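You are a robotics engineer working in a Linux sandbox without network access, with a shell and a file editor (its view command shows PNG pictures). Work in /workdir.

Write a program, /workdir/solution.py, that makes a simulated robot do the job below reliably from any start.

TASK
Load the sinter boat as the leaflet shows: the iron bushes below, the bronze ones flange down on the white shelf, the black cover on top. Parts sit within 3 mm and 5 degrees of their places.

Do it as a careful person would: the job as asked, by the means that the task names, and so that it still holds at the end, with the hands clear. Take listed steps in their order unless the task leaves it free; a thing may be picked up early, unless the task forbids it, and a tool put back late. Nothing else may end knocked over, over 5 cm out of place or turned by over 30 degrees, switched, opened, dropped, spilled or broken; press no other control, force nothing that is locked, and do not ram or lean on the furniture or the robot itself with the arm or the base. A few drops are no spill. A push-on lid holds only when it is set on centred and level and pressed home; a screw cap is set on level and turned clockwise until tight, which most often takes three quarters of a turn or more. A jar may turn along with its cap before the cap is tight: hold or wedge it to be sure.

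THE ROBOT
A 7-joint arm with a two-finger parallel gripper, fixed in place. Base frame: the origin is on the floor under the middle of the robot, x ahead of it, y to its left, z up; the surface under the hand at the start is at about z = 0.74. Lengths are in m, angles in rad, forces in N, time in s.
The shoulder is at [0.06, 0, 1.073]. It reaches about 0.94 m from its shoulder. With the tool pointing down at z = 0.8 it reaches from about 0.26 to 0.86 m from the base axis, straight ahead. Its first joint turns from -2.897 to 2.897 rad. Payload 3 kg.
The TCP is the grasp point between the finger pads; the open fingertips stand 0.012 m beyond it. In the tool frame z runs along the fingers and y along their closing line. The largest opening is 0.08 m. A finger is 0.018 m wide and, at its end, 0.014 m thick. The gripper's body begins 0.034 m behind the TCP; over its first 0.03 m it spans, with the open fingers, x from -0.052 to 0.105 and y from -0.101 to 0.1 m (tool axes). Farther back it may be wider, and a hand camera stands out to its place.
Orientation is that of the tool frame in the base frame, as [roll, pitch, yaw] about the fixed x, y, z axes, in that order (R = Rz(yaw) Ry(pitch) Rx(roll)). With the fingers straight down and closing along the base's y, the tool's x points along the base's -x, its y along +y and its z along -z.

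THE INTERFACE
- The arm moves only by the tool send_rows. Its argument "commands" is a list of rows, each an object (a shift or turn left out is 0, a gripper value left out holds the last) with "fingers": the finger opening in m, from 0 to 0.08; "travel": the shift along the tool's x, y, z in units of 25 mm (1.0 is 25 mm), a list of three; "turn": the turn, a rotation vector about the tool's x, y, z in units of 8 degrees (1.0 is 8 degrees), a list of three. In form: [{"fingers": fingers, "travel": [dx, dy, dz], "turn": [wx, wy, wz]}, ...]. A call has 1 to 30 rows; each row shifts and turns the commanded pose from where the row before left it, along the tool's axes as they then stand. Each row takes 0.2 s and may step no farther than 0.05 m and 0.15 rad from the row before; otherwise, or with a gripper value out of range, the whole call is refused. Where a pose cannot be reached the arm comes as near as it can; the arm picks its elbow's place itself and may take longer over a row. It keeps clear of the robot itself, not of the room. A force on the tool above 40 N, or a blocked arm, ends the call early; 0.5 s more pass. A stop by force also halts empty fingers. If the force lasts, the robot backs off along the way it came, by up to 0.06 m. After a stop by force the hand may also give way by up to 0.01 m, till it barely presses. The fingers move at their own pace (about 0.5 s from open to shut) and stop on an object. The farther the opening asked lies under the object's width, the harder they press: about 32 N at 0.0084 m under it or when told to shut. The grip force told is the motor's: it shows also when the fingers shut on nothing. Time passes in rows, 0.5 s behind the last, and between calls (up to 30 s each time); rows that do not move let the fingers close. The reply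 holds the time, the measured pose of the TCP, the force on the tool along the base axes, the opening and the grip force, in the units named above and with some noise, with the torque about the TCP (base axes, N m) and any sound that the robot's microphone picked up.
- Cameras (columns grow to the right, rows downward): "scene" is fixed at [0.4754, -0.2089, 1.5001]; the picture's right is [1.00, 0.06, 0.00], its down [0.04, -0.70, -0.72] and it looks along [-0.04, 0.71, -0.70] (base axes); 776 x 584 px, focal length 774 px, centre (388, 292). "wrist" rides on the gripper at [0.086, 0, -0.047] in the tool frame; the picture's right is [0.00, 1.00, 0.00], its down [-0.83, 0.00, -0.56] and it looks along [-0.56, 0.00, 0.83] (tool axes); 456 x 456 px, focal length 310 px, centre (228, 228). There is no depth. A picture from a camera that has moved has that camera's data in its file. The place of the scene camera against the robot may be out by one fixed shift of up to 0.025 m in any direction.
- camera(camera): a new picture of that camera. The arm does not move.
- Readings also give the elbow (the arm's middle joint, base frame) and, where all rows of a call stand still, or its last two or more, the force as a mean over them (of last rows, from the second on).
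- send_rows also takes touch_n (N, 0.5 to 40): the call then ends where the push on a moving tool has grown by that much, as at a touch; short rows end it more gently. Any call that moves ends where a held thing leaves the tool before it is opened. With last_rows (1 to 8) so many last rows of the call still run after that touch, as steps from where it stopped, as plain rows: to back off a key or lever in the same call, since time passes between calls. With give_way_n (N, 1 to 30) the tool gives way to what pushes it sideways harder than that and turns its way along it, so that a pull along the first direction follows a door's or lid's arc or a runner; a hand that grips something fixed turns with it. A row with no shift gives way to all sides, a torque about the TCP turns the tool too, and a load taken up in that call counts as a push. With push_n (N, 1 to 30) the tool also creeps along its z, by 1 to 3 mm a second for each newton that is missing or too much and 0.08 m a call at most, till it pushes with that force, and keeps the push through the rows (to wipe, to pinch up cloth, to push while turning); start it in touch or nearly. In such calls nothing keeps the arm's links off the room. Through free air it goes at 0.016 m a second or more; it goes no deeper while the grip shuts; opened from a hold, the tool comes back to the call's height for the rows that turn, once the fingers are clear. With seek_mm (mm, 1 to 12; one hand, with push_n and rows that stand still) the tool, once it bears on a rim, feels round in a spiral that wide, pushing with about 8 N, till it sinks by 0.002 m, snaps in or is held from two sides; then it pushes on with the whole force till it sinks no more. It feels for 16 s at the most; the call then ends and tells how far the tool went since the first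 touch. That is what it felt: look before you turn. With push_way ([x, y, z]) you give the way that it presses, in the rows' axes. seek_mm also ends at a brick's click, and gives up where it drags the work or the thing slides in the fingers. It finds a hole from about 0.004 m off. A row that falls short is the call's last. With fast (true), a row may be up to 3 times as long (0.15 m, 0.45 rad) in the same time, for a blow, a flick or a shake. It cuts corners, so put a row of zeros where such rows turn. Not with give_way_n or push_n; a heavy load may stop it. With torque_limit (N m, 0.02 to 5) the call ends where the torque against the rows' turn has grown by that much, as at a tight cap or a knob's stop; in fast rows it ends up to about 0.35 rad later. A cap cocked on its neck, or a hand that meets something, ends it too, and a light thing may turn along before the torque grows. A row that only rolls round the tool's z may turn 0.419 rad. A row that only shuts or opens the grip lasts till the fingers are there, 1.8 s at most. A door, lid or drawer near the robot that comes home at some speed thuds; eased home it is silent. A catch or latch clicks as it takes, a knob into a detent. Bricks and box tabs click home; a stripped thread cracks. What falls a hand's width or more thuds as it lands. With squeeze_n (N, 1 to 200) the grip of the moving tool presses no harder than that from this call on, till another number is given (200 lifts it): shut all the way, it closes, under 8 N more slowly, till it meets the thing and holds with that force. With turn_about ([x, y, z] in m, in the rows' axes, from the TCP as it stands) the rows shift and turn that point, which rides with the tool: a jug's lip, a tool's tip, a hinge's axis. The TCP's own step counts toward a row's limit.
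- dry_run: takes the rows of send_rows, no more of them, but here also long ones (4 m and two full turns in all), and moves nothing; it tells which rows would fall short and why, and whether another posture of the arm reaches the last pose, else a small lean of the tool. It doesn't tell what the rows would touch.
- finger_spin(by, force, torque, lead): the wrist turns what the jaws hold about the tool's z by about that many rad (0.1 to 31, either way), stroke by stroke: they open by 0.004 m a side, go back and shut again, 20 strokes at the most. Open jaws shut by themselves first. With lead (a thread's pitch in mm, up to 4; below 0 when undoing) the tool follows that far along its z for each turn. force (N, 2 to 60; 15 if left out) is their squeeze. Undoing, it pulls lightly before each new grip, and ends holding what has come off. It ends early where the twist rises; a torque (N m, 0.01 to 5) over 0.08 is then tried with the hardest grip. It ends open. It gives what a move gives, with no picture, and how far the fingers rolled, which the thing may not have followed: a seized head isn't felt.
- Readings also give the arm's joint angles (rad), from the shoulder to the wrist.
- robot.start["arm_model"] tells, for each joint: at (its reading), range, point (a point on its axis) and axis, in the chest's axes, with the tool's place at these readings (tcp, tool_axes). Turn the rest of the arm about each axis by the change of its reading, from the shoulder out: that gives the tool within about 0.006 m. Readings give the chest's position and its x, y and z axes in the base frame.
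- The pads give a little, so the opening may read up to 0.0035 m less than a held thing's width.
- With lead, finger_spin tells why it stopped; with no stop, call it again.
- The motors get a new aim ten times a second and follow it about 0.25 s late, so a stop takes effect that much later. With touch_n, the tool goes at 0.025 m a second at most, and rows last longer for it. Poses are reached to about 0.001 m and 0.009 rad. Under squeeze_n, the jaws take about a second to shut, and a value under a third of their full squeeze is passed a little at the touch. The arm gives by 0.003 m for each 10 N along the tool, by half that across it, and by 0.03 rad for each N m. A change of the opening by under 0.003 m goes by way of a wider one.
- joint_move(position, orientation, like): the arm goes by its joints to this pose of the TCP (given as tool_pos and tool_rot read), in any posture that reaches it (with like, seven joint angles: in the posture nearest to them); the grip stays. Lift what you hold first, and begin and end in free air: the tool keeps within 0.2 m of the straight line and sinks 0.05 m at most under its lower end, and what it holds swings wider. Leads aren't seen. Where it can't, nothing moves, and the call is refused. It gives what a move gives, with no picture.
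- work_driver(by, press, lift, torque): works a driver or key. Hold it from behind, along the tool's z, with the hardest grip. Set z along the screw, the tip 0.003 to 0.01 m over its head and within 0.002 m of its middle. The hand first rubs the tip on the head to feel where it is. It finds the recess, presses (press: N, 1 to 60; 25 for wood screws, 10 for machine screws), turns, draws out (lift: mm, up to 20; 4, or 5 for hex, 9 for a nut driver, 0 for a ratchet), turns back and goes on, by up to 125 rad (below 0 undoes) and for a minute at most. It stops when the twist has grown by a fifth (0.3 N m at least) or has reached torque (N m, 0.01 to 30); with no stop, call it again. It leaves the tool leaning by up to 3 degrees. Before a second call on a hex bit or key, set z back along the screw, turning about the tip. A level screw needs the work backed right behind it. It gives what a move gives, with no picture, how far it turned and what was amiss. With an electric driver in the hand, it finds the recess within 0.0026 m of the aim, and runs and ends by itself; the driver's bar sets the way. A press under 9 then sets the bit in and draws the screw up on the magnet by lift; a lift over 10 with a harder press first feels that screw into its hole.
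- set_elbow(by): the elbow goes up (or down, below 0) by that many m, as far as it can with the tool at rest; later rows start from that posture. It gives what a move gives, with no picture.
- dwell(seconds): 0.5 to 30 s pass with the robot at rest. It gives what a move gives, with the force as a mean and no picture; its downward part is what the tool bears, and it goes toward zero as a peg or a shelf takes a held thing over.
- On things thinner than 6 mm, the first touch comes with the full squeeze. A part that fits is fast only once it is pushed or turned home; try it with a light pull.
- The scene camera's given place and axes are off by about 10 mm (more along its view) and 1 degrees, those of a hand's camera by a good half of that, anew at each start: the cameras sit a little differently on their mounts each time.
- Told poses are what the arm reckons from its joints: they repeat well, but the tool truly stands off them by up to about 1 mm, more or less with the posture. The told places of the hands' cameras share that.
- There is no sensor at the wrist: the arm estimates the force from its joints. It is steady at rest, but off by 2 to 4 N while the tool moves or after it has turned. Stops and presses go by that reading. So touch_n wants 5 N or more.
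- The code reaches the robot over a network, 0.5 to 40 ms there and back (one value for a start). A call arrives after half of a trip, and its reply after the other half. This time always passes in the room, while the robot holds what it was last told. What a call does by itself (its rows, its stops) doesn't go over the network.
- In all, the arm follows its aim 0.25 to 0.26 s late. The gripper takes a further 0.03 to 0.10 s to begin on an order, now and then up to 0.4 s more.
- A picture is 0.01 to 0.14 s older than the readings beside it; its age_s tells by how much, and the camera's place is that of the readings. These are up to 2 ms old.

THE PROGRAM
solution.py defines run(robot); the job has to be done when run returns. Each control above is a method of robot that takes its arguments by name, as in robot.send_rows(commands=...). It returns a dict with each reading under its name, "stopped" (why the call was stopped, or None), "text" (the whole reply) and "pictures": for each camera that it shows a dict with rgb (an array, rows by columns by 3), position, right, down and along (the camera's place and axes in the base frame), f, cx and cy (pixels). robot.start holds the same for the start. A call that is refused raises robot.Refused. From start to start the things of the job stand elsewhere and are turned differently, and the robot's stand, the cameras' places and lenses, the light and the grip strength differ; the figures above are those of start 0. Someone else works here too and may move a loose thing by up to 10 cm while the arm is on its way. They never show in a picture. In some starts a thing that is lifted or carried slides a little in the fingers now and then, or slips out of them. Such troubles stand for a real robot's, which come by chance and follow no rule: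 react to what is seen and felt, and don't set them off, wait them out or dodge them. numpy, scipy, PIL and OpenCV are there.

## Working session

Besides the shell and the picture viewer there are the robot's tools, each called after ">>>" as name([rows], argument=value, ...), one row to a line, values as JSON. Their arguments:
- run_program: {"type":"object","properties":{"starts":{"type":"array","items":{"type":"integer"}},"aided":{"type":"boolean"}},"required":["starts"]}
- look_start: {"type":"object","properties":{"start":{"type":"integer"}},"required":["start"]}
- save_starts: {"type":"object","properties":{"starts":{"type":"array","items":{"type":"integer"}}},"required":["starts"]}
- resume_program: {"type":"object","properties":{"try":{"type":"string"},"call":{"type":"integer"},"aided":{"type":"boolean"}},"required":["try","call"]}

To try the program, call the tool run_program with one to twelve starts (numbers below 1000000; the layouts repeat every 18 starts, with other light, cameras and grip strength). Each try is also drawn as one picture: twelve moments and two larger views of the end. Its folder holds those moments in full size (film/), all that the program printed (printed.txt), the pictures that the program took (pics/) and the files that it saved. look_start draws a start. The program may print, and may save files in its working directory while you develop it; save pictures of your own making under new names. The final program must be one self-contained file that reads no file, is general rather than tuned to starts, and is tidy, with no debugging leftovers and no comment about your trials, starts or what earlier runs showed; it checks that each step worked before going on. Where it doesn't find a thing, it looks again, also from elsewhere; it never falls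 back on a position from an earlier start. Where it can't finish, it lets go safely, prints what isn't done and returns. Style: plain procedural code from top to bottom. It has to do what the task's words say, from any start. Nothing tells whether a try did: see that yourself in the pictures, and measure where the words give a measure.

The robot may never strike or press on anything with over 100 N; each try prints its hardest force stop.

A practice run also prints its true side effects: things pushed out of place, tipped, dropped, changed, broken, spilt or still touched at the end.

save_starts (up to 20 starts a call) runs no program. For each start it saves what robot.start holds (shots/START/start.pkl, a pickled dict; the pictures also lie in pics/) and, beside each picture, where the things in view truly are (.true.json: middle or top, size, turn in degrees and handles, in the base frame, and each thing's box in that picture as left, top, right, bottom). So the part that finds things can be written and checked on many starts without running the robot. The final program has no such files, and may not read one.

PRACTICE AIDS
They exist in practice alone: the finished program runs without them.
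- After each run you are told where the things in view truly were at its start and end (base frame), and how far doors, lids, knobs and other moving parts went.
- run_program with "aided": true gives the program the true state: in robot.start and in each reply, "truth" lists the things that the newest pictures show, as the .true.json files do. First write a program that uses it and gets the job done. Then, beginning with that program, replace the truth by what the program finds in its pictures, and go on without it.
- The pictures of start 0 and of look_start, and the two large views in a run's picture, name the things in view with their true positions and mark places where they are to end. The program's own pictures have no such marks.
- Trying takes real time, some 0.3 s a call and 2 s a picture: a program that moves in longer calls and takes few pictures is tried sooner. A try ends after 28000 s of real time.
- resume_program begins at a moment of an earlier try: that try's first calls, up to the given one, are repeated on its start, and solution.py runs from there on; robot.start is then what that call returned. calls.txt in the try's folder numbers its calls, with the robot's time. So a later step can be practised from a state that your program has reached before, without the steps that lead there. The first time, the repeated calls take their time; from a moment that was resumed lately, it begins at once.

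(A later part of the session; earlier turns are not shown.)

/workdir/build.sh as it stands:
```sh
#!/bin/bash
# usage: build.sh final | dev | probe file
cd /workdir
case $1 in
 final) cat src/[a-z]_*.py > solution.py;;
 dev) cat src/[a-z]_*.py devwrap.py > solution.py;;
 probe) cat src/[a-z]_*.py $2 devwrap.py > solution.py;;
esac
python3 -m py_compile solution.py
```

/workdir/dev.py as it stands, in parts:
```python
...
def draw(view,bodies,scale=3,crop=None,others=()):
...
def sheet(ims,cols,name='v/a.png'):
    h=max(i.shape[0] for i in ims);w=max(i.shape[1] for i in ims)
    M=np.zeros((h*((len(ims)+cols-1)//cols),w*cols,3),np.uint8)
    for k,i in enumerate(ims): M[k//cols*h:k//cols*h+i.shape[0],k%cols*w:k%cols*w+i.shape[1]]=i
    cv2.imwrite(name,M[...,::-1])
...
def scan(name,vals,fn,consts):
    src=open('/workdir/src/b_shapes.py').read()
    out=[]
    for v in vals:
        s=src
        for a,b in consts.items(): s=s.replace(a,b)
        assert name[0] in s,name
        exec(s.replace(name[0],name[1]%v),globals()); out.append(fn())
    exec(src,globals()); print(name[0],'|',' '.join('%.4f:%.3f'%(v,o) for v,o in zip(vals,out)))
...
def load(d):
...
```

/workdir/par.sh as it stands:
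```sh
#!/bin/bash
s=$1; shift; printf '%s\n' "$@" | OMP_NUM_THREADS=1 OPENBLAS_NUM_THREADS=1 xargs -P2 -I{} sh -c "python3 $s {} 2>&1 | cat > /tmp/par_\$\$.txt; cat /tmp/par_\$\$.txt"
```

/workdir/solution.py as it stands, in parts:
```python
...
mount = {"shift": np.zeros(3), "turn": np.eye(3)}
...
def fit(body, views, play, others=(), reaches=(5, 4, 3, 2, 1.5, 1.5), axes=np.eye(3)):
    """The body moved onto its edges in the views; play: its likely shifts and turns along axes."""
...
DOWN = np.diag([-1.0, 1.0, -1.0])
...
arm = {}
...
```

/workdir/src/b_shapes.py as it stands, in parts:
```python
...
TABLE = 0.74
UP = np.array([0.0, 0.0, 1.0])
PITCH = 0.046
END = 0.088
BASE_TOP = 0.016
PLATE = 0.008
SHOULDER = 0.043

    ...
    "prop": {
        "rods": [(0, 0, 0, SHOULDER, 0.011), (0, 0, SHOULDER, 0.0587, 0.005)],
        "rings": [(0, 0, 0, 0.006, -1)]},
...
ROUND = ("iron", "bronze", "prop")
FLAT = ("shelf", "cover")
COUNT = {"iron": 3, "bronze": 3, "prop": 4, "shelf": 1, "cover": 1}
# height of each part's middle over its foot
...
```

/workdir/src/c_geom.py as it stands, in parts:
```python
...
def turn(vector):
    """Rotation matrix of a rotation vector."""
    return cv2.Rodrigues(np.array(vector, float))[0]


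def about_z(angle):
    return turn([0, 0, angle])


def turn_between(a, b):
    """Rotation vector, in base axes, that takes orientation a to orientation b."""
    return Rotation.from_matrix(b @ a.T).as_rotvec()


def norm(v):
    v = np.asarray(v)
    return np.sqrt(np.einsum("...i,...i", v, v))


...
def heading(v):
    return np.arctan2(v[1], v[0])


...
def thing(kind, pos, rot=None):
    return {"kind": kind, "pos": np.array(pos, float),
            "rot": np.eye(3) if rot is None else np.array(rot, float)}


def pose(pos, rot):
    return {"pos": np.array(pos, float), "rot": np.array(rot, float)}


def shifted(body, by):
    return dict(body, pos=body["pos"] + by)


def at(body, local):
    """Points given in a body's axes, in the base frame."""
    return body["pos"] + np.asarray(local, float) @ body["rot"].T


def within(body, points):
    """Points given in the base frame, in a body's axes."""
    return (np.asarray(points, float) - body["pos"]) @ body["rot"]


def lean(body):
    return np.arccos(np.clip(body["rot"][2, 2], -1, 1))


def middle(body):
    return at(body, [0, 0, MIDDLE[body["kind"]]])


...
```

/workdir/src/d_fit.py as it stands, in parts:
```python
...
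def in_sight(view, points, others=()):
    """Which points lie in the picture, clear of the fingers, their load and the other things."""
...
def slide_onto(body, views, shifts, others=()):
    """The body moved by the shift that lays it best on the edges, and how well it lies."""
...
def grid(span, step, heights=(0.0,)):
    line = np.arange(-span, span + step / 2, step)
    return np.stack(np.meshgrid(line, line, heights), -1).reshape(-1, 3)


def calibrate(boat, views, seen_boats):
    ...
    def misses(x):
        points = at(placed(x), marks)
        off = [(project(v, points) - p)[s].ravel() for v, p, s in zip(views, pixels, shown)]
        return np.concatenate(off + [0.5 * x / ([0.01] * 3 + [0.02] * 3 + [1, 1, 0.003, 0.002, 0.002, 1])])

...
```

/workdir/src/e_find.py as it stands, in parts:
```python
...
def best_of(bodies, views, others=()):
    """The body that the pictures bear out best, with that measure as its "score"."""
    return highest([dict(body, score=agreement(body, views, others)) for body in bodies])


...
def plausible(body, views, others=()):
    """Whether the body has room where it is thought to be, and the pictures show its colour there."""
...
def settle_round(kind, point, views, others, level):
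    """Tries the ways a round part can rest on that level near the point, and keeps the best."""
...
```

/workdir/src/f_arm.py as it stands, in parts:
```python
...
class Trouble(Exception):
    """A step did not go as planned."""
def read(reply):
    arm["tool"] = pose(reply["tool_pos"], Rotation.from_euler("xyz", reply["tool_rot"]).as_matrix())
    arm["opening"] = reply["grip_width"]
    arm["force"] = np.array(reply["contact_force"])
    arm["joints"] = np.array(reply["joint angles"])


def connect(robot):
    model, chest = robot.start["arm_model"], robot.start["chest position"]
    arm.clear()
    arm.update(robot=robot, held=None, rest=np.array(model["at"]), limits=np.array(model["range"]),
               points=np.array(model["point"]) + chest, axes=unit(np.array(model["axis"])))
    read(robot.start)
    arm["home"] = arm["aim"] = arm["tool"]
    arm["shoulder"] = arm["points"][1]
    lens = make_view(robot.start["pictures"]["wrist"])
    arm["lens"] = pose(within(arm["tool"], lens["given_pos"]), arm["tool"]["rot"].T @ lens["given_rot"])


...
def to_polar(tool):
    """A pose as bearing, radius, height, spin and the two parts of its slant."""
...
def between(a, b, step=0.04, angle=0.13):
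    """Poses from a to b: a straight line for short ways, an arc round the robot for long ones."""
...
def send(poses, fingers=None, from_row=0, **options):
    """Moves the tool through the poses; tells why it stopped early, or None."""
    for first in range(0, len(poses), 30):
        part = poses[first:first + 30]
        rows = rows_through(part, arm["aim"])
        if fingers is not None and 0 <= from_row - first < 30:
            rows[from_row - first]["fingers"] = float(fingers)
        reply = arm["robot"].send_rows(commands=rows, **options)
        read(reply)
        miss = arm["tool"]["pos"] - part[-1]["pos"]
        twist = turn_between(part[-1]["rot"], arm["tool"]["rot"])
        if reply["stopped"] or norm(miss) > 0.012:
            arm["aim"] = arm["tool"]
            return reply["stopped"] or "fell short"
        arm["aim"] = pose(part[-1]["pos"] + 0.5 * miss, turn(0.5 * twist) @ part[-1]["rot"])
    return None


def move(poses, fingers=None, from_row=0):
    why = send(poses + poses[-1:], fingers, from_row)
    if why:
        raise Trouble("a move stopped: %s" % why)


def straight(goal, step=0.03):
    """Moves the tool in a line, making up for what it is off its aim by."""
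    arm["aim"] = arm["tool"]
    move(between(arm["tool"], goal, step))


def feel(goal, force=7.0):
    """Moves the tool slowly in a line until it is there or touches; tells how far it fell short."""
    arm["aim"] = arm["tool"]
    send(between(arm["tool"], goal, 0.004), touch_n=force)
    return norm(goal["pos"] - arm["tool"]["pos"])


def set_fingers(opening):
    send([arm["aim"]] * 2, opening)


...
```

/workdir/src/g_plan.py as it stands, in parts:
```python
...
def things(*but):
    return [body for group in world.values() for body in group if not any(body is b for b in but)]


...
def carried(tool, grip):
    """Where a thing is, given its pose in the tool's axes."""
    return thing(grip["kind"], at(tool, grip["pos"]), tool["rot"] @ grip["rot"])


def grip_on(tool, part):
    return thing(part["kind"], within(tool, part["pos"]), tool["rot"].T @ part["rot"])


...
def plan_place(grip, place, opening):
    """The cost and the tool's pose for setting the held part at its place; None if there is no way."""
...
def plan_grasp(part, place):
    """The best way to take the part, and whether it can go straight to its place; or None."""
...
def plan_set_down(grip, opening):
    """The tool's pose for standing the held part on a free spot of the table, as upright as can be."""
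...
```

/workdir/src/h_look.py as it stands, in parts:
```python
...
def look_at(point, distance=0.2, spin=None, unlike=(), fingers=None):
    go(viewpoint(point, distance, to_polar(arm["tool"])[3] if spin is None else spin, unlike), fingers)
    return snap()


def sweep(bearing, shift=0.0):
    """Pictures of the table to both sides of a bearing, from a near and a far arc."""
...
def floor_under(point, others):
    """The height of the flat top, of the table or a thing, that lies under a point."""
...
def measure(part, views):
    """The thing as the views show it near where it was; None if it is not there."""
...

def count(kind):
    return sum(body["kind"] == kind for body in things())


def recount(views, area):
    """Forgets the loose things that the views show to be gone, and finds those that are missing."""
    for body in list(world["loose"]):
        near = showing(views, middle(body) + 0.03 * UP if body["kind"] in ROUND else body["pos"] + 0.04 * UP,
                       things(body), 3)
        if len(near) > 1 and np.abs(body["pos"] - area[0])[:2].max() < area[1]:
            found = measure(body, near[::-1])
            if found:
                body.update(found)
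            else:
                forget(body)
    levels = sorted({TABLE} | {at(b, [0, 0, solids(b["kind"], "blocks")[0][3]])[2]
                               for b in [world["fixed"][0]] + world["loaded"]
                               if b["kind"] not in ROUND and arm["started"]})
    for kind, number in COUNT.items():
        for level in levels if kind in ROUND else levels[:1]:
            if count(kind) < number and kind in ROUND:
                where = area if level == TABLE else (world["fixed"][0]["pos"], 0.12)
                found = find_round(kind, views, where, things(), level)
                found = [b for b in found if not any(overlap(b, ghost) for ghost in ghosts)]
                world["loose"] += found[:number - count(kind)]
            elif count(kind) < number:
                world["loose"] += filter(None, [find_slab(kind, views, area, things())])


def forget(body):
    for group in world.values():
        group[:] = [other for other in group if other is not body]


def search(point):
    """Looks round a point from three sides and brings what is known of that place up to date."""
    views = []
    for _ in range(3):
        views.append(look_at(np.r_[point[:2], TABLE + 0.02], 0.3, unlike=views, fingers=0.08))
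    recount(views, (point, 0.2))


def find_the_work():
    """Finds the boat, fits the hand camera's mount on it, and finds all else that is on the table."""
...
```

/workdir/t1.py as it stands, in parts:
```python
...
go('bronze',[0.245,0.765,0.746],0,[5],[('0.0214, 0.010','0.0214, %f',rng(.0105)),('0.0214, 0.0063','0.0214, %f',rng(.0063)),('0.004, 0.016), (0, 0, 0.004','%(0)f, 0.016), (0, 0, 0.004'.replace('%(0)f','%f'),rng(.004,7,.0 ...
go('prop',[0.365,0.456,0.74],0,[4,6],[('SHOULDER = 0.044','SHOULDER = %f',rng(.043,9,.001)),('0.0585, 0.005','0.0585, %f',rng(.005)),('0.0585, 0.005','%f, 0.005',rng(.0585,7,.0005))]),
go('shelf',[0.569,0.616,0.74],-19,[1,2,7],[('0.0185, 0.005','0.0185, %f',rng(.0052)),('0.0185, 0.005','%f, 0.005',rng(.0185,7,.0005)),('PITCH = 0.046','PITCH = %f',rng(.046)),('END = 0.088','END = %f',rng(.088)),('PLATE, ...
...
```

```bash
cd /workdir && cat > src/i_job.py <<'E'
# ---------------------------------------------------------------- the job

SHELF_TOP = BASE_TOP + SHOULDER + PLATE
# kind, place along the boat, height of its foot over the boat's, and length of the peg that it goes over
STEPS = ([("iron", x, BASE_TOP, 0.016) for x in (0, -PITCH, PITCH)]
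         + [("prop", x, BASE_TOP, 0.010) for x in (-END, END)]
         + [("shelf", 0, BASE_TOP + SHOULDER, 0.017)]
         + [("bronze", x, SHELF_TOP, 0.012) for x in (0, -PITCH, PITCH)]
         + [("prop", x, SHELF_TOP, 0.009) for x in (-END, END)]
         + [("cover", 0, SHELF_TOP + SHOULDER, 0.017)])
HOVER = 0.055


def place_of(step):
    boat = world["fixed"][0]
    return thing(step[0], at(boat, [step[1], 0, step[2]]), boat["rot"])


def bearers(place):
    """The things whose pegs or spigots the part at this place goes over."""
    if place["pos"][2] < TABLE + 0.03:
        return world["fixed"][:1]
    if place["kind"] == "bronze":
        return [body for body in world["loaded"] if body["kind"] == "shelf"]
    return [body for body in world["loaded"] if body["kind"] == "prop"
            and 0.03 < (place["pos"] - body["pos"])[2] < 0.06
            and (place["kind"] in FLAT or norm((place["pos"] - body["pos"])[:2]) < 0.02)]


def sight_peg(step, view):
    """The place of a bush or prop, from its peg as this view shows it."""
    place = place_of(step)
    bearer = bearers(place)[0]
    seen = refit(bearer, view, things(bearer))
    if seen["score"] < 0.3:
        raise Trouble("the peg is not to be seen")
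    way = seen["rot"][:, 0] * np.sign(seen["rot"][:, 0] @ place["rot"][:, 0])
    peg = seen["pos"] + (0 if bearer["kind"] == "prop" else step[1]) * way
    return dict(place, pos=np.r_[peg[:2], place["pos"][2]])


def sight_spigots(step):
    """The place of a plate, from its two spigots, each seen from above."""
    place = place_of(step)
    rot = place["rot"] @ about_z(np.pi) @ DOWN
    ends = []
    for prop in sorted(bearers(place), key=lambda prop: prop["pos"] @ rot[:, 0]):
        go(pose(prop["pos"] + (SHOULDER + 0.07) * UP - 0.05 * rot[:, 0], rot), 0.08)
        seen = refit(prop, snap(), things(prop))
        if seen["score"] < 0.3:
            raise Trouble("a spigot is not to be seen")
        ends.append(seen["pos"])
    return thing(step[0], np.r_[np.mean(ends, 0)[:2], place["pos"][2]], about_z(heading(ends[1] - ends[0])))


def choose(kind, place):
    """The loose part of that kind that is easiest to take; looks for it anew if none is known."""
    boat = world["fixed"][0]
    for shift in (0.12, -0.12):
        if not any(body["kind"] == kind for body in world["loose"]):
            recount(sweep(heading(boat["pos"] - arm["shoulder"]), shift), (boat["pos"], 0.62))
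    parts = [body for body in world["loose"] if body["kind"] == kind]
    if not parts:
        raise Trouble("no %s was found" % kind)
    plans = [plan_grasp(part, place) for part in parts]
    best = np.argmin([(plan["cost"] if plan else 99) - part["score"] for part, plan in zip(parts, plans)])
    return parts[best], plans[best]


def remeasure(part, views):
    """Brings the part's pose up to date; tells how far it lies from what was thought."""
    found = measure(part, views)
    if not found:
        forget(part)
        raise Trouble("the %s is not where it was" % part["kind"])
    others = things(part)
    level = floor_under(middle(found), others)
    if lean(found) < 0.02 and abs(found["pos"][2] - level) < 0.003:
        found = thing(found["kind"], np.r_[found["pos"][:2], level], about_z(heading(found["rot"][:, 0])))
        found = refit(found, views[-1], others)
    off = norm(middle(found) - middle(part))
    part.update(found)
    return off


def approach(part, plan, place):
    """Measures the part closely and brings the hand over it; tells how to take it."""
    spin = to_polar(plan["tool"])[3] if plan else np.pi
    views = [look_at(middle(part), 0.2 if part["kind"] in ROUND else 0.25, spin, fingers=0.08)]
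    if part["kind"] in ROUND and lean(part) > 0.03:
        views.append(look_at(middle(part), 0.18, spin, views))
    remeasure(part, views)
    sure = False
    for _ in range(4):
        plan = plan_grasp(part, place)
        if not plan:
            break
        go(shifted(plan["tool"], HOVER * UP), plan["opening"])
        if sure:
            return plan
        views.append(snap())
        sure = remeasure(part, views) < 0.004
    raise Trouble("no way to take the %s" % part["kind"])


def in_hand(view):
    """The held part's pose in the tool's axes, as the view shows it."""
    tool = view["tool"]
    play = (0.002, 0.0002, 0.004, 0.01, 0.1, 0.01)
    body = fit(carried(tool, arm["held"]), [dict(view, margin=0.0005, held=None)], play, (), WIDE, tool["rot"])
    return grip_on(tool, body)


def take(part, plan):
    """Lowers the open hand over the part and shuts it."""
    if feel(plan["tool"]) > 0.003:
        raise Trouble("the hand touched something on its way down")
    straight(plan["tool"])
    held = carried(plan["tool"], plan["grip"])
    grip = grip_on(arm["tool"], held)
    grip["pos"][1] = plan["grip"]["pos"][1]
    set_fingers(0.0)
    if not -0.005 < arm["opening"] - plan["width"] < 0.003:
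        raise Trouble("the fingers did not shut on the %s" % part["kind"])
    forget(part)
    arm["held"] = plan["grip"] | {"pos": grip["pos"]}
    arm["first_seen"] = in_hand(snap())


def let_go():
    """Opens the fingers a little and lifts the hand clear; tells where the part was left."""
    part = carried(arm["tool"], arm["held"])
    set_fingers(min(0.08, arm["opening"] + 0.01))
    arm["held"] = None
    return part


def set_down():
    tool = plan_set_down(arm["held"], round(arm["opening"] + 0.01, 3))
    go(shifted(tool, 0.02 * UP))
    feel(shifted(tool, -0.002 * UP), 5)
    part = let_go()
    world["loose"].append(dict(part, score=1.0))
    straight(shifted(arm["tool"], HOVER * UP))


def seat(step, place):
    """Carries the held part to its place, sets it over its peg and lets go."""
    kind, _, _, peg = step
    plan = plan_place(arm["held"], place, round(arm["opening"] + 0.01, 3))
    if not plan:
        return set_down()
    go(shifted(plan[1], (peg + 0.022) * UP))
    view = snap()
    now = in_hand(view)
    print("   slip", 1000 * (now["pos"] - arm["first_seen"]["pos"]), turn_between(arm["first_seen"]["rot"], now["rot"]),
          "abs", 1000 * (now["pos"] - arm["held"]["pos"]))
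    if kind in ROUND:
        view["held"] = carried(view["tool"], arm["held"])
        place = sight_peg(step, view)
    print("   peg", 1000 * within(place_of(step), place["pos"]))
    tool = shifted(plan[1], place["pos"] - carried(plan[1], arm["held"])["pos"])
    for height in (0.008, 0.003):
        straight(shifted(tool, (peg + height) * UP))
        print("   miss", 1000 * (arm["tool"]["pos"] - tool["pos"]), turn_between(tool["rot"], arm["tool"]["rot"]))
    feel(shifted(tool, -0.003 * UP))
    print("   seat", 1000 * (arm["tool"]["pos"] - tool["pos"]), arm["force"])
    part = let_go()
    straight(shifted(arm["tool"], HOVER * UP))
    seen = refit(place, snap(), things())
    print("   seen", 1000 * within(place_of(step), seen["pos"]), seen["score"])
    world["loaded"].append(seen)


def run(robot):
    connect(robot)
    find_the_work()
    for step in STEPS:
        place = sight_spigots(step) if step[0] in FLAT else place_of(step)
        loaded = len(world["loaded"])
        while len(world["loaded"]) == loaded:
            part, plan = choose(step[0], place)
            plan = approach(part, plan, place)
            take(part, plan)
            if plan["direct"]:
                seat(step, place)
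            else:
                set_down()
E
python3 - <<'E'
s=open('/workdir/src/h_look.py').read()
s=s.replace('''def count(kind):''','''def refit(body, view, others):
    """A thing that stands level at a known height, moved sideways to where the view shows it."""
    near = slide_onto(body, [view], grid(0.003, 0.0005), others)[0]
    return best_of([fit(near, [view], SLIDING, others, NEAR)], [view], others)


def count(kind):''')
s=s.replace('''for b in [world["fixed"][0]] + world["loaded"]
                               if b["kind"] not in ROUND and arm["started"]})''','''for b in world["fixed"][:1] + world["loaded"]
                               if b["kind"] not in ROUND})''')
open('/workdir/src/h_look.py','w').write(s)
s=open('/workdir/src/b_shapes.py').read()
s=s.replace('COUNT = {"iron": 3, "bronze": 3, "prop": 4, "shelf": 1, "cover": 1}','COUNT = {"shelf": 1, "cover": 1, "tray": 1, "rest": 1, "prop": 4, "bronze": 3, "iron": 3}')
open('/workdir/src/b_shapes.py','w').write(s)
E
cat > devwrap.py <<'E'


# ---- development wrapper
import pickle as _pk, traceback as _tb, time as _tm
NOTES=[]
class _Rec:
    def __init__(s,r):
        s.r=r; s.start=r.start; s.Refused=r.Refused; s.log=[('start',{},r.start)]; s.clock=0
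    def __getattr__(s,n):
        f=getattr(s.r,n)
        def g(**k):
            r=f(**k); s.log.append((n,k,r)); s.clock=r.get('clock',s.clock)
            if n!='camera' and (VERBOSE>1 and len(k)>1 or VERBOSE>2 or VERBOSE and r.get('stopped') and 'touch_n' not in k or VERBOSE and 'seek_mm' in k): print('   #%d'%(len(s.log)-1),n,len(k.get('commands',[])),{a:b for a,b in k.items() if a!='commands'},r.get('clock'),r.get('tool_pos'),r.get('contact_force'),r.get('grip_width'),r.get('stopped'))
            return r
        return g
VERBOSE=globals().get('VERBOSE',1)
def _spy(name,after):
    f=globals()[name]
    def g(*a,**k):
        r=f(*a,**k); after(r,*a); return r
    globals()[name]=g
def _note(tag):
    import copy
    NOTES.append((len(REC.log)-1,tag,copy.deepcopy((world,mount,table if tag=='found' else None,arm['held']))))
def _took(r,part,plan):
    p=to_polar(plan['tool']); g=plan['grip']
    print('#%d t%d %s (%.3f %.3f %.3f) lean %d s%.2f | cost %.1f spin %.1f tilt %d open %d/%.1f%s'%(len(REC.log)-1,REC.clock,part['kind'],*part['pos'],np.degrees(lean(part)),part['score'],plan['cost'],p[3],np.degrees(np.arctan2(g['rot'][0,2],-g['rot'][2,2])),plan['opening']*1000,arm['opening']*1000,'' if plan['direct'] else ' DETOUR')); _note('took')
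def _found(r):
    print('#%d t%d found'%(len(REC.log)-1,REC.clock),' '.join('%s%.2f'%(b['kind'][:2],b.get('score',0)) for b in world['fixed'][2:]+world['loose']),'mount',(1000*mount['shift']).round(1)); _note('found')
_spy('take',_took); _spy('find_the_work',_found)
_run=run
def run(robot):
    global REC
    np.set_printoptions(precision=3,suppress=True,linewidth=170)
    REC=_Rec(robot); t=_tm.time()
    try: _run(REC)
    finally:
        print('clock %.0f real %.0f cpu %.0f calls %d'%(REC.clock,_tm.time()-t,_tm.process_time(),len(REC.log)))
        L=[]
        for n,k,r in REC.log:
            r=dict(r); r['pictures']={c:dict(p,rgb=cv2.imencode('.png',p['rgb'])[1]) for c,p in r.get('pictures',{}).items()}
            L.append((n,k,r))
        _pk.dump((L,NOTES),open('log.pkl','wb'))
E
./build.sh dev
cat > t8.py <<'E'
# offline: plan the grasps of all parts from the truth of a survey log
exec(open('dev.py').read())
def world_from(V,T):
    pass
for d in sys.argv[1:]:
    L,V,T,_=load(d); t0=time.time()
    mount['shift']=np.zeros(3);mount['turn']=np.eye(3)
    it=iter(V)
    def go(*a,**k): pass
    def snap(): return next(it)
    class R: start=L[0][2]
    arm['robot']=R
    find_the_work()
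    print(d,' '.join('%s%.2f'%(b['kind'][:2],b.get('score',0)) for b in world['fixed'][2:]+world['loose']),'%.0fs'%(time.time()-t0))
    pickle.dump((world,mount,table),open(d+'/world.pkl','wb'))
E
./par.sh t8.py runs/007_start*
```

```text
runs/007_start11 le0.80 sh0.64 co0.74 tr0.78 re0.78 pr0.84 pr0.80 pr0.73 pr0.61 br0.81 br0.75 br0.58 ir0.61 ir0.58 ir0.55 30s
runs/007_start0 le0.70 sh0.75 co0.67 tr0.68 re0.63 pr0.83 pr0.82 pr0.49 pr0.48 br0.59 br0.56 br0.56 ir0.67 ir0.48 ir0.48 32s
runs/007_start13 le0.78 sh0.62 co0.72 tr0.82 re0.68 pr0.76 pr0.69 pr0.58 pr0.49 br0.63 br0.59 br0.54 ir0.65 ir0.59 ir0.56 27s
runs/007_start15 le0.80 sh0.75 co0.85 tr0.89 re0.86 pr0.75 pr0.73 pr0.71 pr0.67 br0.83 br0.80 br0.65 ir0.67 ir0.65 ir0.62 30s
runs/007_start3 le0.74 sh0.74 co0.86 tr0.74 re0.70 pr0.76 pr0.72 pr0.67 pr0.66 br0.81 br0.61 br0.60 ir0.73 ir0.71 ir0.60 24s
runs/007_start2 le0.52 sh0.41 co0.58 tr0.37 re0.49 pr0.59 pr0.47 pr0.41 pr0.36 br0.73 br0.66 ir0.55 ir0.32 33s
runs/007_start5 le0.84 sh0.75 co0.85 tr0.79 re0.70 pr0.85 pr0.81 pr0.80 pr0.75 br0.80 br0.77 br0.68 ir0.69 ir0.66 ir0.63 27s
runs/007_start6 le0.78 sh0.68 co0.82 tr0.77 re0.66 pr0.82 pr0.82 pr0.81 pr0.71 br0.81 br0.77 br0.69 ir0.68 ir0.60 ir0.59 26s
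runs/007_start8 le0.86 sh0.65 co0.79 tr0.75 re0.67 pr0.75 pr0.74 pr0.72 pr0.65 br0.69 br0.62 br0.50 ir0.59 ir0.57 ir0.48 21s
runs/007_start7 le0.85 sh0.67 co0.77 tr0.73 re0.74 pr0.74 pr0.72 pr0.69 pr0.66 br0.71 br0.58 br0.57 ir0.59 ir0.56 ir0.46 28s
```

>>> run_program(starts=[6], aided=true)

```text
start 6: the program crashed; ended at 93 s after 40 calls; force stops 0; side effects: none; picture: runs/008_start6/film.png
truly, at the start (base frame, m): long iron bush middle [0.734, 0.072, 0.754], turned -61.0 degrees; flanged bronze bush middle [0.731, -0.01, 0.751], turned 107.0 degrees; long iron bush middle [0.5, 0.034, 0.754], turned -80.0 degrees; flanged bronze bush middle [0.771, -0.081, 0.751], turned -143.0 degrees; long iron bush middle [0.532, 0.382, 0.76], turned -92.0 degrees; flanged bronze bush middle [0.603, 0.232, 0.757], turned 73.0 degrees; ceramic prop middle [0.496, 0.084, 0.77], turned -116.0 degrees; ceramic prop middle [0.677, 0.064, 0.77], turned 146.0 degrees; ceramic prop middle [0.471, -0.075, 0.77], turned -60.0 degrees; ceramic prop middle [0.792, -0.197, 0.77], turned -106.0 degrees; ceramic shelf middle [0.631, -0.307, 0.764], turned -117.0 degrees; graphite cover middle [0.711, -0.347, 0.758], turned -117.0 degrees; bush carrier tray middle [0.571, 0.286, 0.743], turned 17.0 degrees
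truly, at the end (base frame, m): long iron bush middle [0.734, 0.072, 0.754], turned -61.0 degrees; flanged bronze bush middle [0.731, -0.01, 0.751], turned 107.0 degrees; long iron bush middle [0.5, 0.034, 0.754], turned -80.0 degrees; flanged bronze bush middle [0.771, -0.081, 0.751], turned -143.0 degrees; long iron bush middle [0.532, 0.382, 0.76], turned -92.0 degrees; flanged bronze bush middle [0.603, 0.232, 0.757], turned 73.0 degrees; ceramic prop middle [0.496, 0.084, 0.77], turned -116.0 degrees; ceramic prop middle [0.677, 0.064, 0.77], turned 146.0 degrees; ceramic prop middle [0.471, -0.075, 0.77], turned -60.0 degrees; ceramic prop middle [0.792, -0.197, 0.77], turned -106.0 degrees; ceramic shelf middle [0.631, -0.307, 0.764], turned -117.0 degrees; graphite cover middle [0.711, -0.347, 0.758], turned -117.0 degrees; bush carrier tray middle [0.571, 0.286, 0.743], turned 17.0 degrees; catch pan middle [0.555, 0.695, 0.753], turned -90.0 degrees; sieve lid middle [0.645, 0.695, 0.756], turned -90.0 degrees; thumb nut middle [0.725, 0.71, 0.749], turned 0.0 degrees
#38 t66 found le0.76 sh0.77 co0.89 tr0.89 re0.70 pr0.86 pr0.83 pr0.79 pr0.76 br0.83 br0.82 br0.78 ir0.68 ir0.65 ir0.61 mount [ 0.3 -1.8  8. ]
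clock 93 real 69 cpu 29 calls 41
Traceback (most recent call last):
  File "solution.py", line 1471, in run
    try: _run(REC)
         ~~~~^^^^^
  File "solution.py", line 1430, in run
    plan = approach(part, plan, place)
  File "solution.py", line 1339, in approach
    remeasure(part, views)
    ~~~~~~~~~^^^^^^^^^^^^^
  File "solution.py", line 1322, in remeasure
    raise Trouble("the %s is not where it was" % part["kind"])
<run_path>.Trouble: the iron is not where it was
```

```bash
cd /workdir && cat >> dev.py <<'E'
def rawlog(d):
    L,notes=pickle.load(open(d+'/log.pkl','rb'))
    for n,k,r in L:
        for p in r['pictures'].values(): p['rgb']=cv2.imdecode(p['rgb'],1)
    return L,notes
def truth_of(r):
    T=r.get('truth',[]); return T['things'] if isinstance(T,dict) else T
def view_at(L,i):
    """view of camera call i"""
    class R: start=L[0][2]
    if 'robot' not in arm: connect(R)
    for n,k,r in L[:i+1]:
        if 'tool_pos' in r: read(r)
    class Q:
        def camera(s,camera): return L[i][2]
    arm['robot']=Q(); v=snap(); v['call']=i; return v
def restore(notes,i):
    """the world as last noted at or before call i"""
    for c,tag,(w,m,t,h) in notes:
        if c<=i:
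            world.update(w); mount.update(m); arm['held']=h
            if t: table.update(t)
def cams(L,a=0,b=9999): return [i for i,(n,k,r) in enumerate(L) if n=='camera' and a<=i<=b]
def calls(L,a=0,b=9999):
    for i,(n,k,r) in enumerate(L):
        if a<=i<=b: print(i,n,len(k.get('commands',[])) or '',{x:y for x,y in k.items() if x not in('commands','camera')} or '',*([r['clock'],r['tool_pos'],r['contact_force'],r['grip_width'],r['stopped'] or ''] if 'tool_pos' in r else []))
E
cat > t9.py <<'E'
exec(open('dev.py').read())
L,N=rawlog('runs/008_start6'); v=view_at(L,40); restore(N,40)
print([(t['name'],t['centre']) for t in truth_of(L[40][2])])
ims=[draw(v,world['loose'],2)]
for b in world['loose']:
    if b['kind']=='iron' and in_sight(v,np.array([b['pos']]))[0]:
        o=things(b); r=settle_round('iron',middle(b),[v],o,floor_under(middle(b),o)); print(b['pos'],r['pos'],lean(r),r['score'],plausible(r,[v],o))
sheet(ims,1)
E
python3 t9.py
```

```text
[('long iron bush', [0.734, 0.072, 0.754]), ('flanged bronze bush', [0.731, -0.01, 0.751]), ('long iron bush', [0.5, 0.034, 0.754]), ('flanged bronze bush', [0.771, -0.081, 0.751]), ('long iron bush', [0.532, 0.382, 0.76]), ('flanged bronze bush', [0.603, 0.232, 0.757]), ('ceramic prop', [0.496, 0.084, 0.77]), ('ceramic prop', [0.677, 0.064, 0.77]), ('ceramic prop', [0.471, -0.075, 0.77]), ('ceramic prop', [0.792, -0.197, 0.77]), ('ceramic shelf', [0.631, -0.307, 0.764]), ('graphite cover', [0.711, -0.347, 0.758]), ('bush carrier tray', [0.571, 0.286, 0.743]), ('catch pan', [0.555, 0.695, 0.753]), ('sieve lid', [0.645, 0.695, 0.756]), ('thumb nut', [0.725, 0.71, 0.749])]
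[0.5314 0.3831 0.746 ] [0.5309 0.3838 0.7382] 1.2580313611506181e-05 0.8276257396285528 False
```

View /workdir/v/a.png

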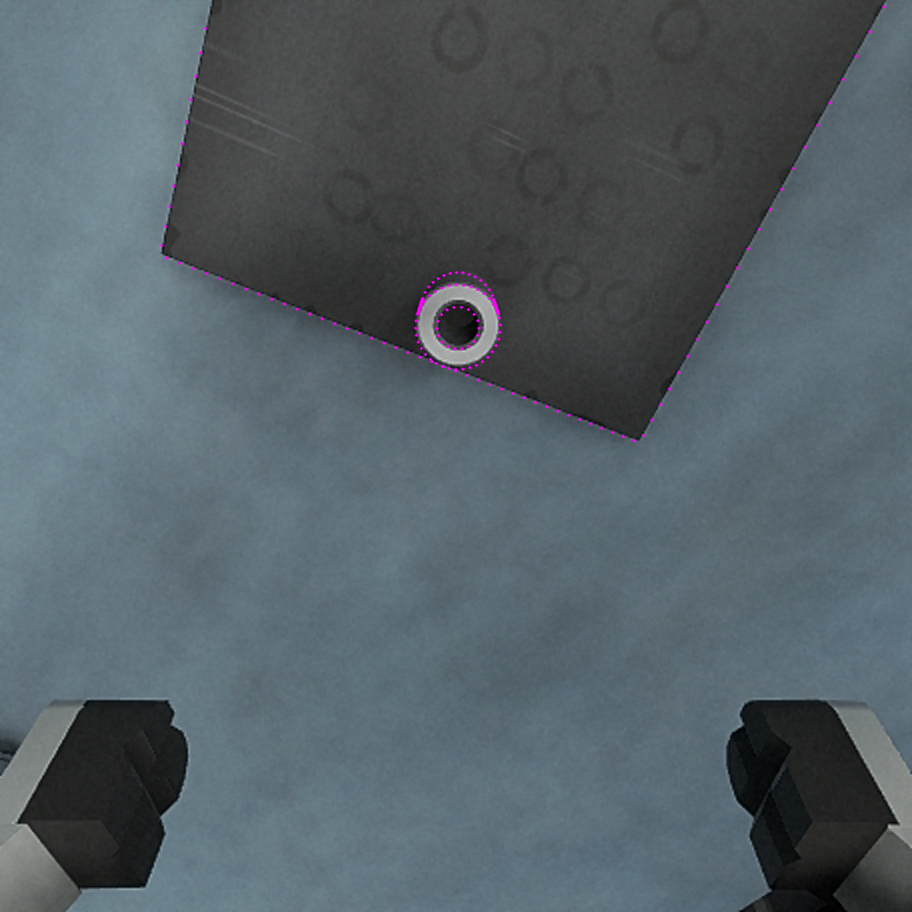

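```bash
cd /workdir && python3 - <<'E'
s=open('src/i_job.py').read()
s=s.replace('''    if part["kind"] in ROUND and lean(part) > 0.03:
        views.append(look_at(middle(part), 0.18, spin, views))
    remeasure(part, views)
''','''    seen = refit(part, views[0], things(part), 0.006)
    if seen["score"] > 0.5 and lean(part) < 0.03:
        part.update(seen)
    else:
        views.append(look_at(middle(part), 0.2, spin, views))
        remeasure(part, views)
''')
open('src/i_job.py','w').write(s)
s=open('src/h_look.py').read()
s=s.replace('def refit(body, view, others):','def refit(body, view, others, span=0.003):').replace('grid(0.003, 0.0005), others','grid(span, 0.0005), others')
open('src/h_look.py','w').write(s)
E
./build.sh dev
```

```text
(no output)
```

>>> run_program(starts=[6], aided=true)

```text
start 6: the program ran to its end; ended at 405 s after 250 calls; force stops 0; side effects: none; picture: runs/009_start6/film.png
truly, at the start (base frame, m): long iron bush middle [0.734, 0.072, 0.754], turned -61.0 degrees; flanged bronze bush middle [0.731, -0.01, 0.751], turned 107.0 degrees; long iron bush middle [0.5, 0.034, 0.754], turned -80.0 degrees; flanged bronze bush middle [0.771, -0.081, 0.751], turned -143.0 degrees; long iron bush middle [0.532, 0.382, 0.76], turned -92.0 degrees; flanged bronze bush middle [0.603, 0.232, 0.757], turned 73.0 degrees; ceramic prop middle [0.496, 0.084, 0.77], turned -116.0 degrees; ceramic prop middle [0.677, 0.064, 0.77], turned 146.0 degrees; ceramic prop middle [0.471, -0.075, 0.77], turned -60.0 degrees; ceramic prop middle [0.792, -0.197, 0.77], turned -106.0 degrees; ceramic shelf middle [0.631, -0.307, 0.764], turned -117.0 degrees; graphite cover middle [0.711, -0.347, 0.758], turned -117.0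 degrees; bush carrier tray middle [0.571, 0.286, 0.743], turned 17.0 degrees
truly, at the end (base frame, m): long iron bush middle [0.599, -0.035, 0.774], turned -113.0 degrees; flanged bronze bush middle [0.599, -0.036, 0.823], turned 63.0 degrees; long iron bush middle [0.599, -0.082, 0.774], turned -131.0 degrees; flanged bronze bush middle [0.6, -0.081, 0.823], turned -62.0 degrees; long iron bush middle [0.6, 0.01, 0.774], turned -132.0 degrees; flanged bronze bush middle [0.6, 0.011, 0.823], turned 50.0 degrees; ceramic prop middle [0.6, -0.123, 0.79], turned -127.0 degrees; ceramic prop middle [0.6, -0.124, 0.842], turned 65.0 degrees; ceramic prop middle [0.6, 0.052, 0.79], turned -51.0 degrees; ceramic prop middle [0.6, 0.053, 0.842], turned -17.0 degrees; ceramic shelf middle [0.6, -0.035, 0.814], turned -90.0 degrees; graphite cover middle [0.6, -0.036, 0.86], turned -90.0 degrees; sinter boat base middle [0.6, -0.035, 0.76], turned -90.0 degrees; leaflet middle [0.922, -0.022, 0.873], turned -89.0 degrees; plate rest middle [0.67, -0.327, 0.747], turned -117.0 degrees; bush carrier tray middle [0.571, 0.286, 0.743], turned 17.0 degrees
.961  0.085] [-0.8  0.2 -3.9]
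   seen [ 1.219 -0.104  0.006] 0.7607736927391981
#153 t256 bronze (0.731 -0.009 0.740) lean 0 s0.82 | cost 0.1 spin 2.4 tilt 0 open 35/19.5
   slip [ 0.147  0.089 -0.016] [-0.004  0.01   0.   ] abs [1.062 0.42  0.374]
   peg [ 1.192 -0.132  0.   ]
   miss [-0.103 -0.231 20.399] [-0.002  0.003 -0.002]
   miss [-0.103  0.369 15.499] [ 0.005 -0.002 -0.002]
   seat [-0.003 -0.131  0.999] [-0.8 -1.4  0.7]
   seen [ 0.915 -0.322  0.001] 0.8502145715770177
#170 t280 bronze (0.602 0.233 0.746) lean 0 s0.88 | cost 0.1 spin 1.6 tilt 0 open 35/19.2
   slip [ 0.843  0.064 -0.256] [-0.001  0.029 -0.   ] abs [0.822 0.361 0.043]
   peg [ 1.042 -0.415  0.   ]
   miss [ 0.724  0.201 20.582] [-0. -0.  0.]
   miss [-0.776  0.101 14.482] [-0. -0.  0.]
   seat [ 0.524 -0.099  0.382] [ 0.2  1.1 -0.3]
   seen [ 0.63  -0.569  0.001] 0.8641261726957705
#187 t306 bronze (0.771 -0.080 0.740) lean 0 s0.84 | cost 0.1 spin 0.3 tilt 0 open 35/19.5
   slip [-0.185  0.08   0.317] [0.004 0.006 0.   ] abs [-0.367  0.328  0.009]
   peg [1.359 0.04  0.   ]
   miss [-0.114  0.816 20.3  ] [ 0.002  0.    -0.002]
   miss [-0.414 -0.984 14.6  ] [0.002 0.001 0.007]
   seat [0.486 0.316 0.5  ] [0.4 1.1 1.3]
   seen [ 0.189 -0.003  0.   ] 0.7852210948073557
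#204 t333 prop (0.790 -0.196 0.740) lean 0 s0.74 | cost 0.1 spin 0.3 tilt 0 open 37/21.3
   slip [ 0.357  0.035 -0.079] [-0.002  0.034  0.   ] abs [ 0.297  0.491 -0.459]
   peg [ 1.762 -0.619  0.   ]
   miss [-0.104 -0.336 16.898] [0.002 0.    0.002]
   miss [ 0.196 -0.036 12.198] [-0.003 -0.007  0.002]
   seat [0.196 0.264 0.698] [ 0.5 -0.5 -0.8]
   seen [-0.287 -0.942  0.001] 0.8307774650517036
#221 t362 prop (0.676 0.065 0.740) lean 0 s0.65 | cost 0.2 spin 2.9 tilt 0 open 37/21.3
   slip [-0.051 -0.07  -0.028] [ 0.001 -0.001 -0.   ] abs [ 1.35   0.108 -0.034]
   peg [0.856 0.449 0.   ]
   miss [ 0.604  0.572 17.398] [ 0.002  0.001 -0.004]
   miss [-0.196 -0.328 11.698] [ 0.002 -0.     0.005]
   seat [ 0.104 -0.728  1.098] [-0.4 -0.6 -0.3]
   seen [0.403 0.366 0.   ] 0.7982221703617107
#242 t393 cover (0.711 -0.347 0.753) lean 0 s0.85 | cost 0.4 spin 1.6 tilt 0 open 69/53.8
   slip [0.239 0.006 0.07 ] [0.    0.001 0.   ] abs [ 0.412  0.361 -0.02 ]
   peg [ 0.58  -0.525  0.   ]
   miss [-0.112 -0.18  25.02 ] [-0.006  0.002  0.002]
   miss [ 0.088 -0.18  20.62 ] [ 0.002 -0.006  0.002]
   seat [ 0.688 -0.08   1.02 ] [-0.6 -1.2  0. ]
   seen [-2.07  -0.145  0.004] 0.6545453484715599
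clock 405 real 308 cpu 47 calls 251
```

View /workdir/runs/009_start6/film.png

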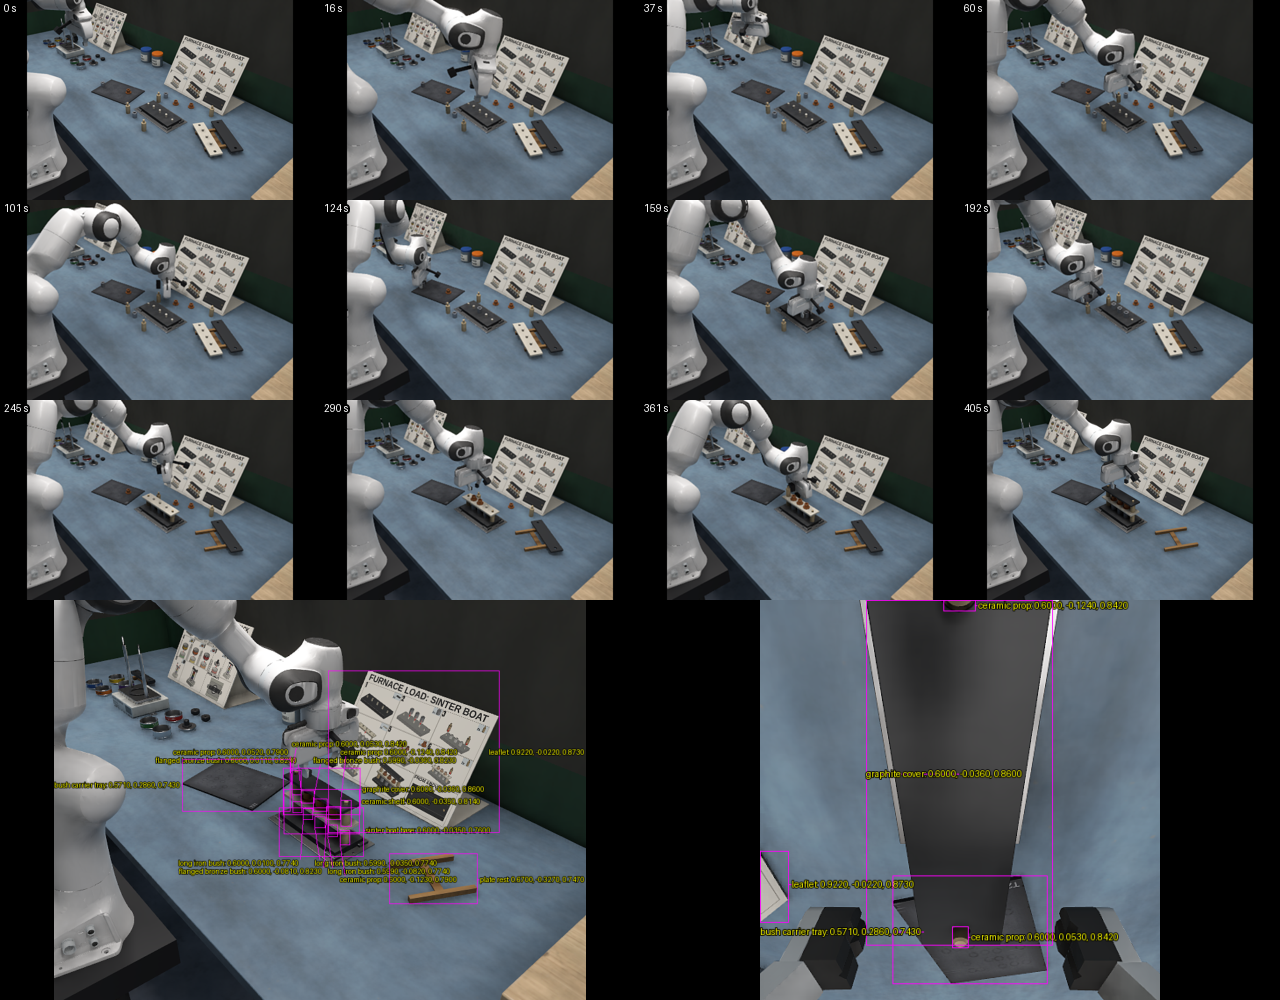

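```bash
cd /workdir && head -48 runs/009_start6/printed.txt; du -sh runs/009_start6; df -h /workdir | tail -1
```

```text
#38 t67 found le0.80 sh0.63 co0.78 tr0.76 re0.71 pr0.86 pr0.85 pr0.82 pr0.69 br0.82 br0.75 br0.72 ir0.68 ir0.60 ir0.60 mount [ 0.7 -1.8  8.4]
#47 t101 iron (0.734 0.072 0.740) lean 0 s0.68 | cost 0.0 spin 2.4 tilt 0 open 39/23.7
   slip [ 0.413 -0.041 -0.131] [-0.004  0.013  0.   ] abs [1.355 0.281 1.008]
   peg [0.702 0.098 0.   ]
   miss [-0.236 -0.319 23.998] [-0.    -0.004 -0.003]
   miss [-0.236  0.081 19.598] [-0.005  0.002 -0.005]
   seat [-0.236 -0.119  0.098] [0.8 0.4 1.2]
   seen [ 0.826 -0.408 -0.002] 0.6440260967582332
#64 t126 iron (0.532 0.382 0.746) lean 0 s0.73 | cost 0.0 spin 1.6 tilt 0 open 39/23.4
   slip [ 0.892  0.007 -0.063] [-0.006  0.063  0.   ] abs [1.448 0.285 0.694]
   peg [ 1.184 -0.047  0.   ]
   miss [-0.243  0.009 24.493] [-0.    -0.004 -0.003]
   miss [ 0.457  0.009 19.193] [-0.    -0.004 -0.001]
   seat [ 0.157 -0.191 -0.307] [ 0.1  1.7 -0.5]
   seen [ 1.547 -0.419 -0.002] 0.6785853994385278
#81 t151 iron (0.499 0.034 0.740) lean 0 s0.73 | cost 0.0 spin 2.4 tilt 0 open 39/23.4
   slip [ 1.772 -0.082 -2.005] [-0.009 -0.055  0.001] abs [ 3.964  0.267 -0.79 ]
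   peg [0.336 0.198 0.   ]
   miss [ 0.022 -0.345 24.696] [-0.    -0.    -0.002]
   miss [ 0.722  0.755 18.396] [-0.    -0.002 -0.002]
   seat [-0.078  0.555 -0.104] [0.4 1.1 0.7]
   seen [ 1.651 -0.154 -0.002] 0.7234757516630855
#98 t176 prop (0.471 -0.075 0.740) lean 0 s0.79 | cost 0.0 spin 1.6 tilt 0 open 37/21.3
   slip [-0.082  0.029 -0.033] [-0.    -0.003  0.   ] abs [1.01  0.358 0.012]
   peg [ 1.81  -0.217  0.   ]
   miss [-0.206  0.044 17.703] [-0.001  0.002  0.004]
   miss [-0.206  0.044 13.403] [-0.002  0.002 -0.005]
   seat [-0.006  0.244  0.103] [ 0.3  1.2 -0.3]
   seen [ 1.112 -0.504 -0.002] 0.7598084841718379
#115 t201 prop (0.495 0.084 0.740) lean 0 s0.82 | cost 0.0 spin 1.6 tilt 0 open 37/21.3
   slip [ 0.305 -0.008 -0.249] [ 0.001 -0.006 -0.   ] abs [ 1.23   0.537 -0.24 ]
   peg [0.649 0.615 0.   ]
   miss [ 0.641  0.112 18.195] [-0.004  0.002 -0.005]
   miss [ 0.241 -0.388 13.495] [-0.002  0.002  0.002]
   seat [ 0.241  0.512 -0.205] [-2.6 -1.2  1.5]
   seen [-0.069  0.174 -0.   ] 0.7890671907502356
#136 t231 shelf (0.630 -0.306 0.753) lean 0 s0.78 | cost 0.4 spin 1.6 tilt 0 open 69/53.8
   slip [-0.032 -0.047 -0.04 ] [ 0.001 -0.002  0.002] abs [ 0.98   0.316 -0.458]
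   peg [ 0.797 -0.525  0.   ]
   miss [ 0.289  0.539 25.285] [-0.002  0.001  0.   ]
   miss [-0.311 -0.161 20.185] [0.    0.001 0.   ]
   seat [ 0.689 -0.961  0.085] [-0.8  0.2 -3.9]
   seen [ 1.219 -0.104  0.006] 0.7607736927391981
#153 t256 bronze (0.731 -0.009 0.740) lean 0 s0.82 | cost 0.1 spin 2.4 tilt 0 open 35/19.5
   slip [ 0.147  0.089 -0.016] [-0.004  0.01   0.   ] abs [1.062 0.42  0.374]
   peg [ 1.192 -0.132  0.   ]
   miss [-0.103 -0.231 20.399] [-0.002  0.003 -0.002]
   miss [-0.103  0.369 15.499] [ 0.005 -0.002 -0.002]
54M	runs/009_start6
/dev/vda        252G  1.8G   80G   3% /
```

```bash
cd /workdir && python3 - <<'E'
s=open('src/b_shapes.py').read()
s=s.replace('SHOULDER = 0.043','SHOULDER = 0.044').replace('[(0, 0, 0, SHOULDER, 0.011), (0, 0, SHOULDER, 0.0587, 0.005)]','[(0, 0, 0, 0.0435, 0.011), (0, 0, 0.0435, 0.059, 0.005)]')
open('src/b_shapes.py','w').write(s)
s=open('src/d_fit.py').read()
s=s.replace('[1, 1, 0.003, 0.002, 0.002, 1]','[1, 1, 0.00002, 0.002, 0.002, 1]')
s=s.replace('''        return np.concatenate(off + [0.5 * x / ([0.01] * 3 + [0.02] * 3 + [1, 1, 0.00002, 0.002, 0.002, 1])])''','''        return np.concatenate(off + [0.5 * x / ([0.01] * 3 + [0.02] * 3 + [1, 1, 0.00002, 0.002, 0.002, 1])])''')
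open('src/d_fit.py','w').write(s)
s=open('src/f_arm.py').read()
s=s.replace('pose(part[-1]["pos"] + 0.5 * miss, turn(0.5 * twist) @ part[-1]["rot"])','pose(part[-1]["pos"] + 0.25 * miss, turn(0.25 * twist) @ part[-1]["rot"])')
s=s.replace('''    """Moves the tool in a line, making up for what it is off its aim by."""
    arm["aim"] = arm["tool"]
    move(between(arm["tool"], goal, step))''','''    move(between(arm["aim"], goal, step))''')
s=s.replace('''    arm["aim"] = arm["tool"]
    send(between(arm["tool"], goal, 0.004), touch_n=force)''','''    send(between(arm["aim"], goal, 0.004), touch_n=force)''')
open('src/f_arm.py','w').write(s)
s=open('src/i_job.py').read()
s=s.replace('SHOULDER, 0.017)','SHOULDER, 0.016)').replace('SHELF_TOP, 0.009)','SHELF_TOP, 0.008)')
a=s.index('def run(robot)')
s=s[:a]+'''def holding():
    return bool(arm["held"]) and arm["opening"] > 0.012


def recover(site):
    """Puts down what is held, lifts the hand clear and looks round the site of the trouble."""
    if holding():
        straight(shifted(arm["tool"], 0.03 * UP))
        return set_down()
    if arm["held"]:
        arm["held"], site = None, arm["tool"]["pos"]
    set_fingers(min(0.08, max(0.04, arm["opening"] + 0.01)))
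    straight(shifted(arm["tool"], HOVER * UP))
    search(site)


def run(robot):
    connect(robot)
    find_the_work()
    for step in STEPS:
        place = sight_spigots(step) if step[0] in FLAT else place_of(step)
        loaded = len(world["loaded"])
        for _ in range(5):
            site = arm["tool"]["pos"]
            try:
                part, plan = choose(step[0], place)
                site = part["pos"]
                plan = approach(part, plan, place)
                take(part, plan)
                if plan["direct"]:
                    seat(step, place)
                else:
                    set_down()
            except Trouble as trouble:
                print("TROUBLE", len(REC.log) - 1, trouble)
                recover(site)
            if len(world["loaded"]) > loaded:
                break
        else:
            return
'''
open('src/i_job.py','w').write(s)
E
cat >> devwrap.py <<'E'
_run2=run
def run(robot):
    # long output goes to a file, the tool shows only the last line
    import contextlib,io
    buf=io.StringIO()
    try:
        with contextlib.redirect_stdout(buf): _run2(robot)
    finally:
        open('out.txt','w').write(buf.getvalue())
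        print('\n'.join(l[:150] for l in buf.getvalue().splitlines() if l.startswith(('TROUBLE','clock','Not done','Done')))[-700:])
E
./build.sh dev
```

```text
(no output)
```

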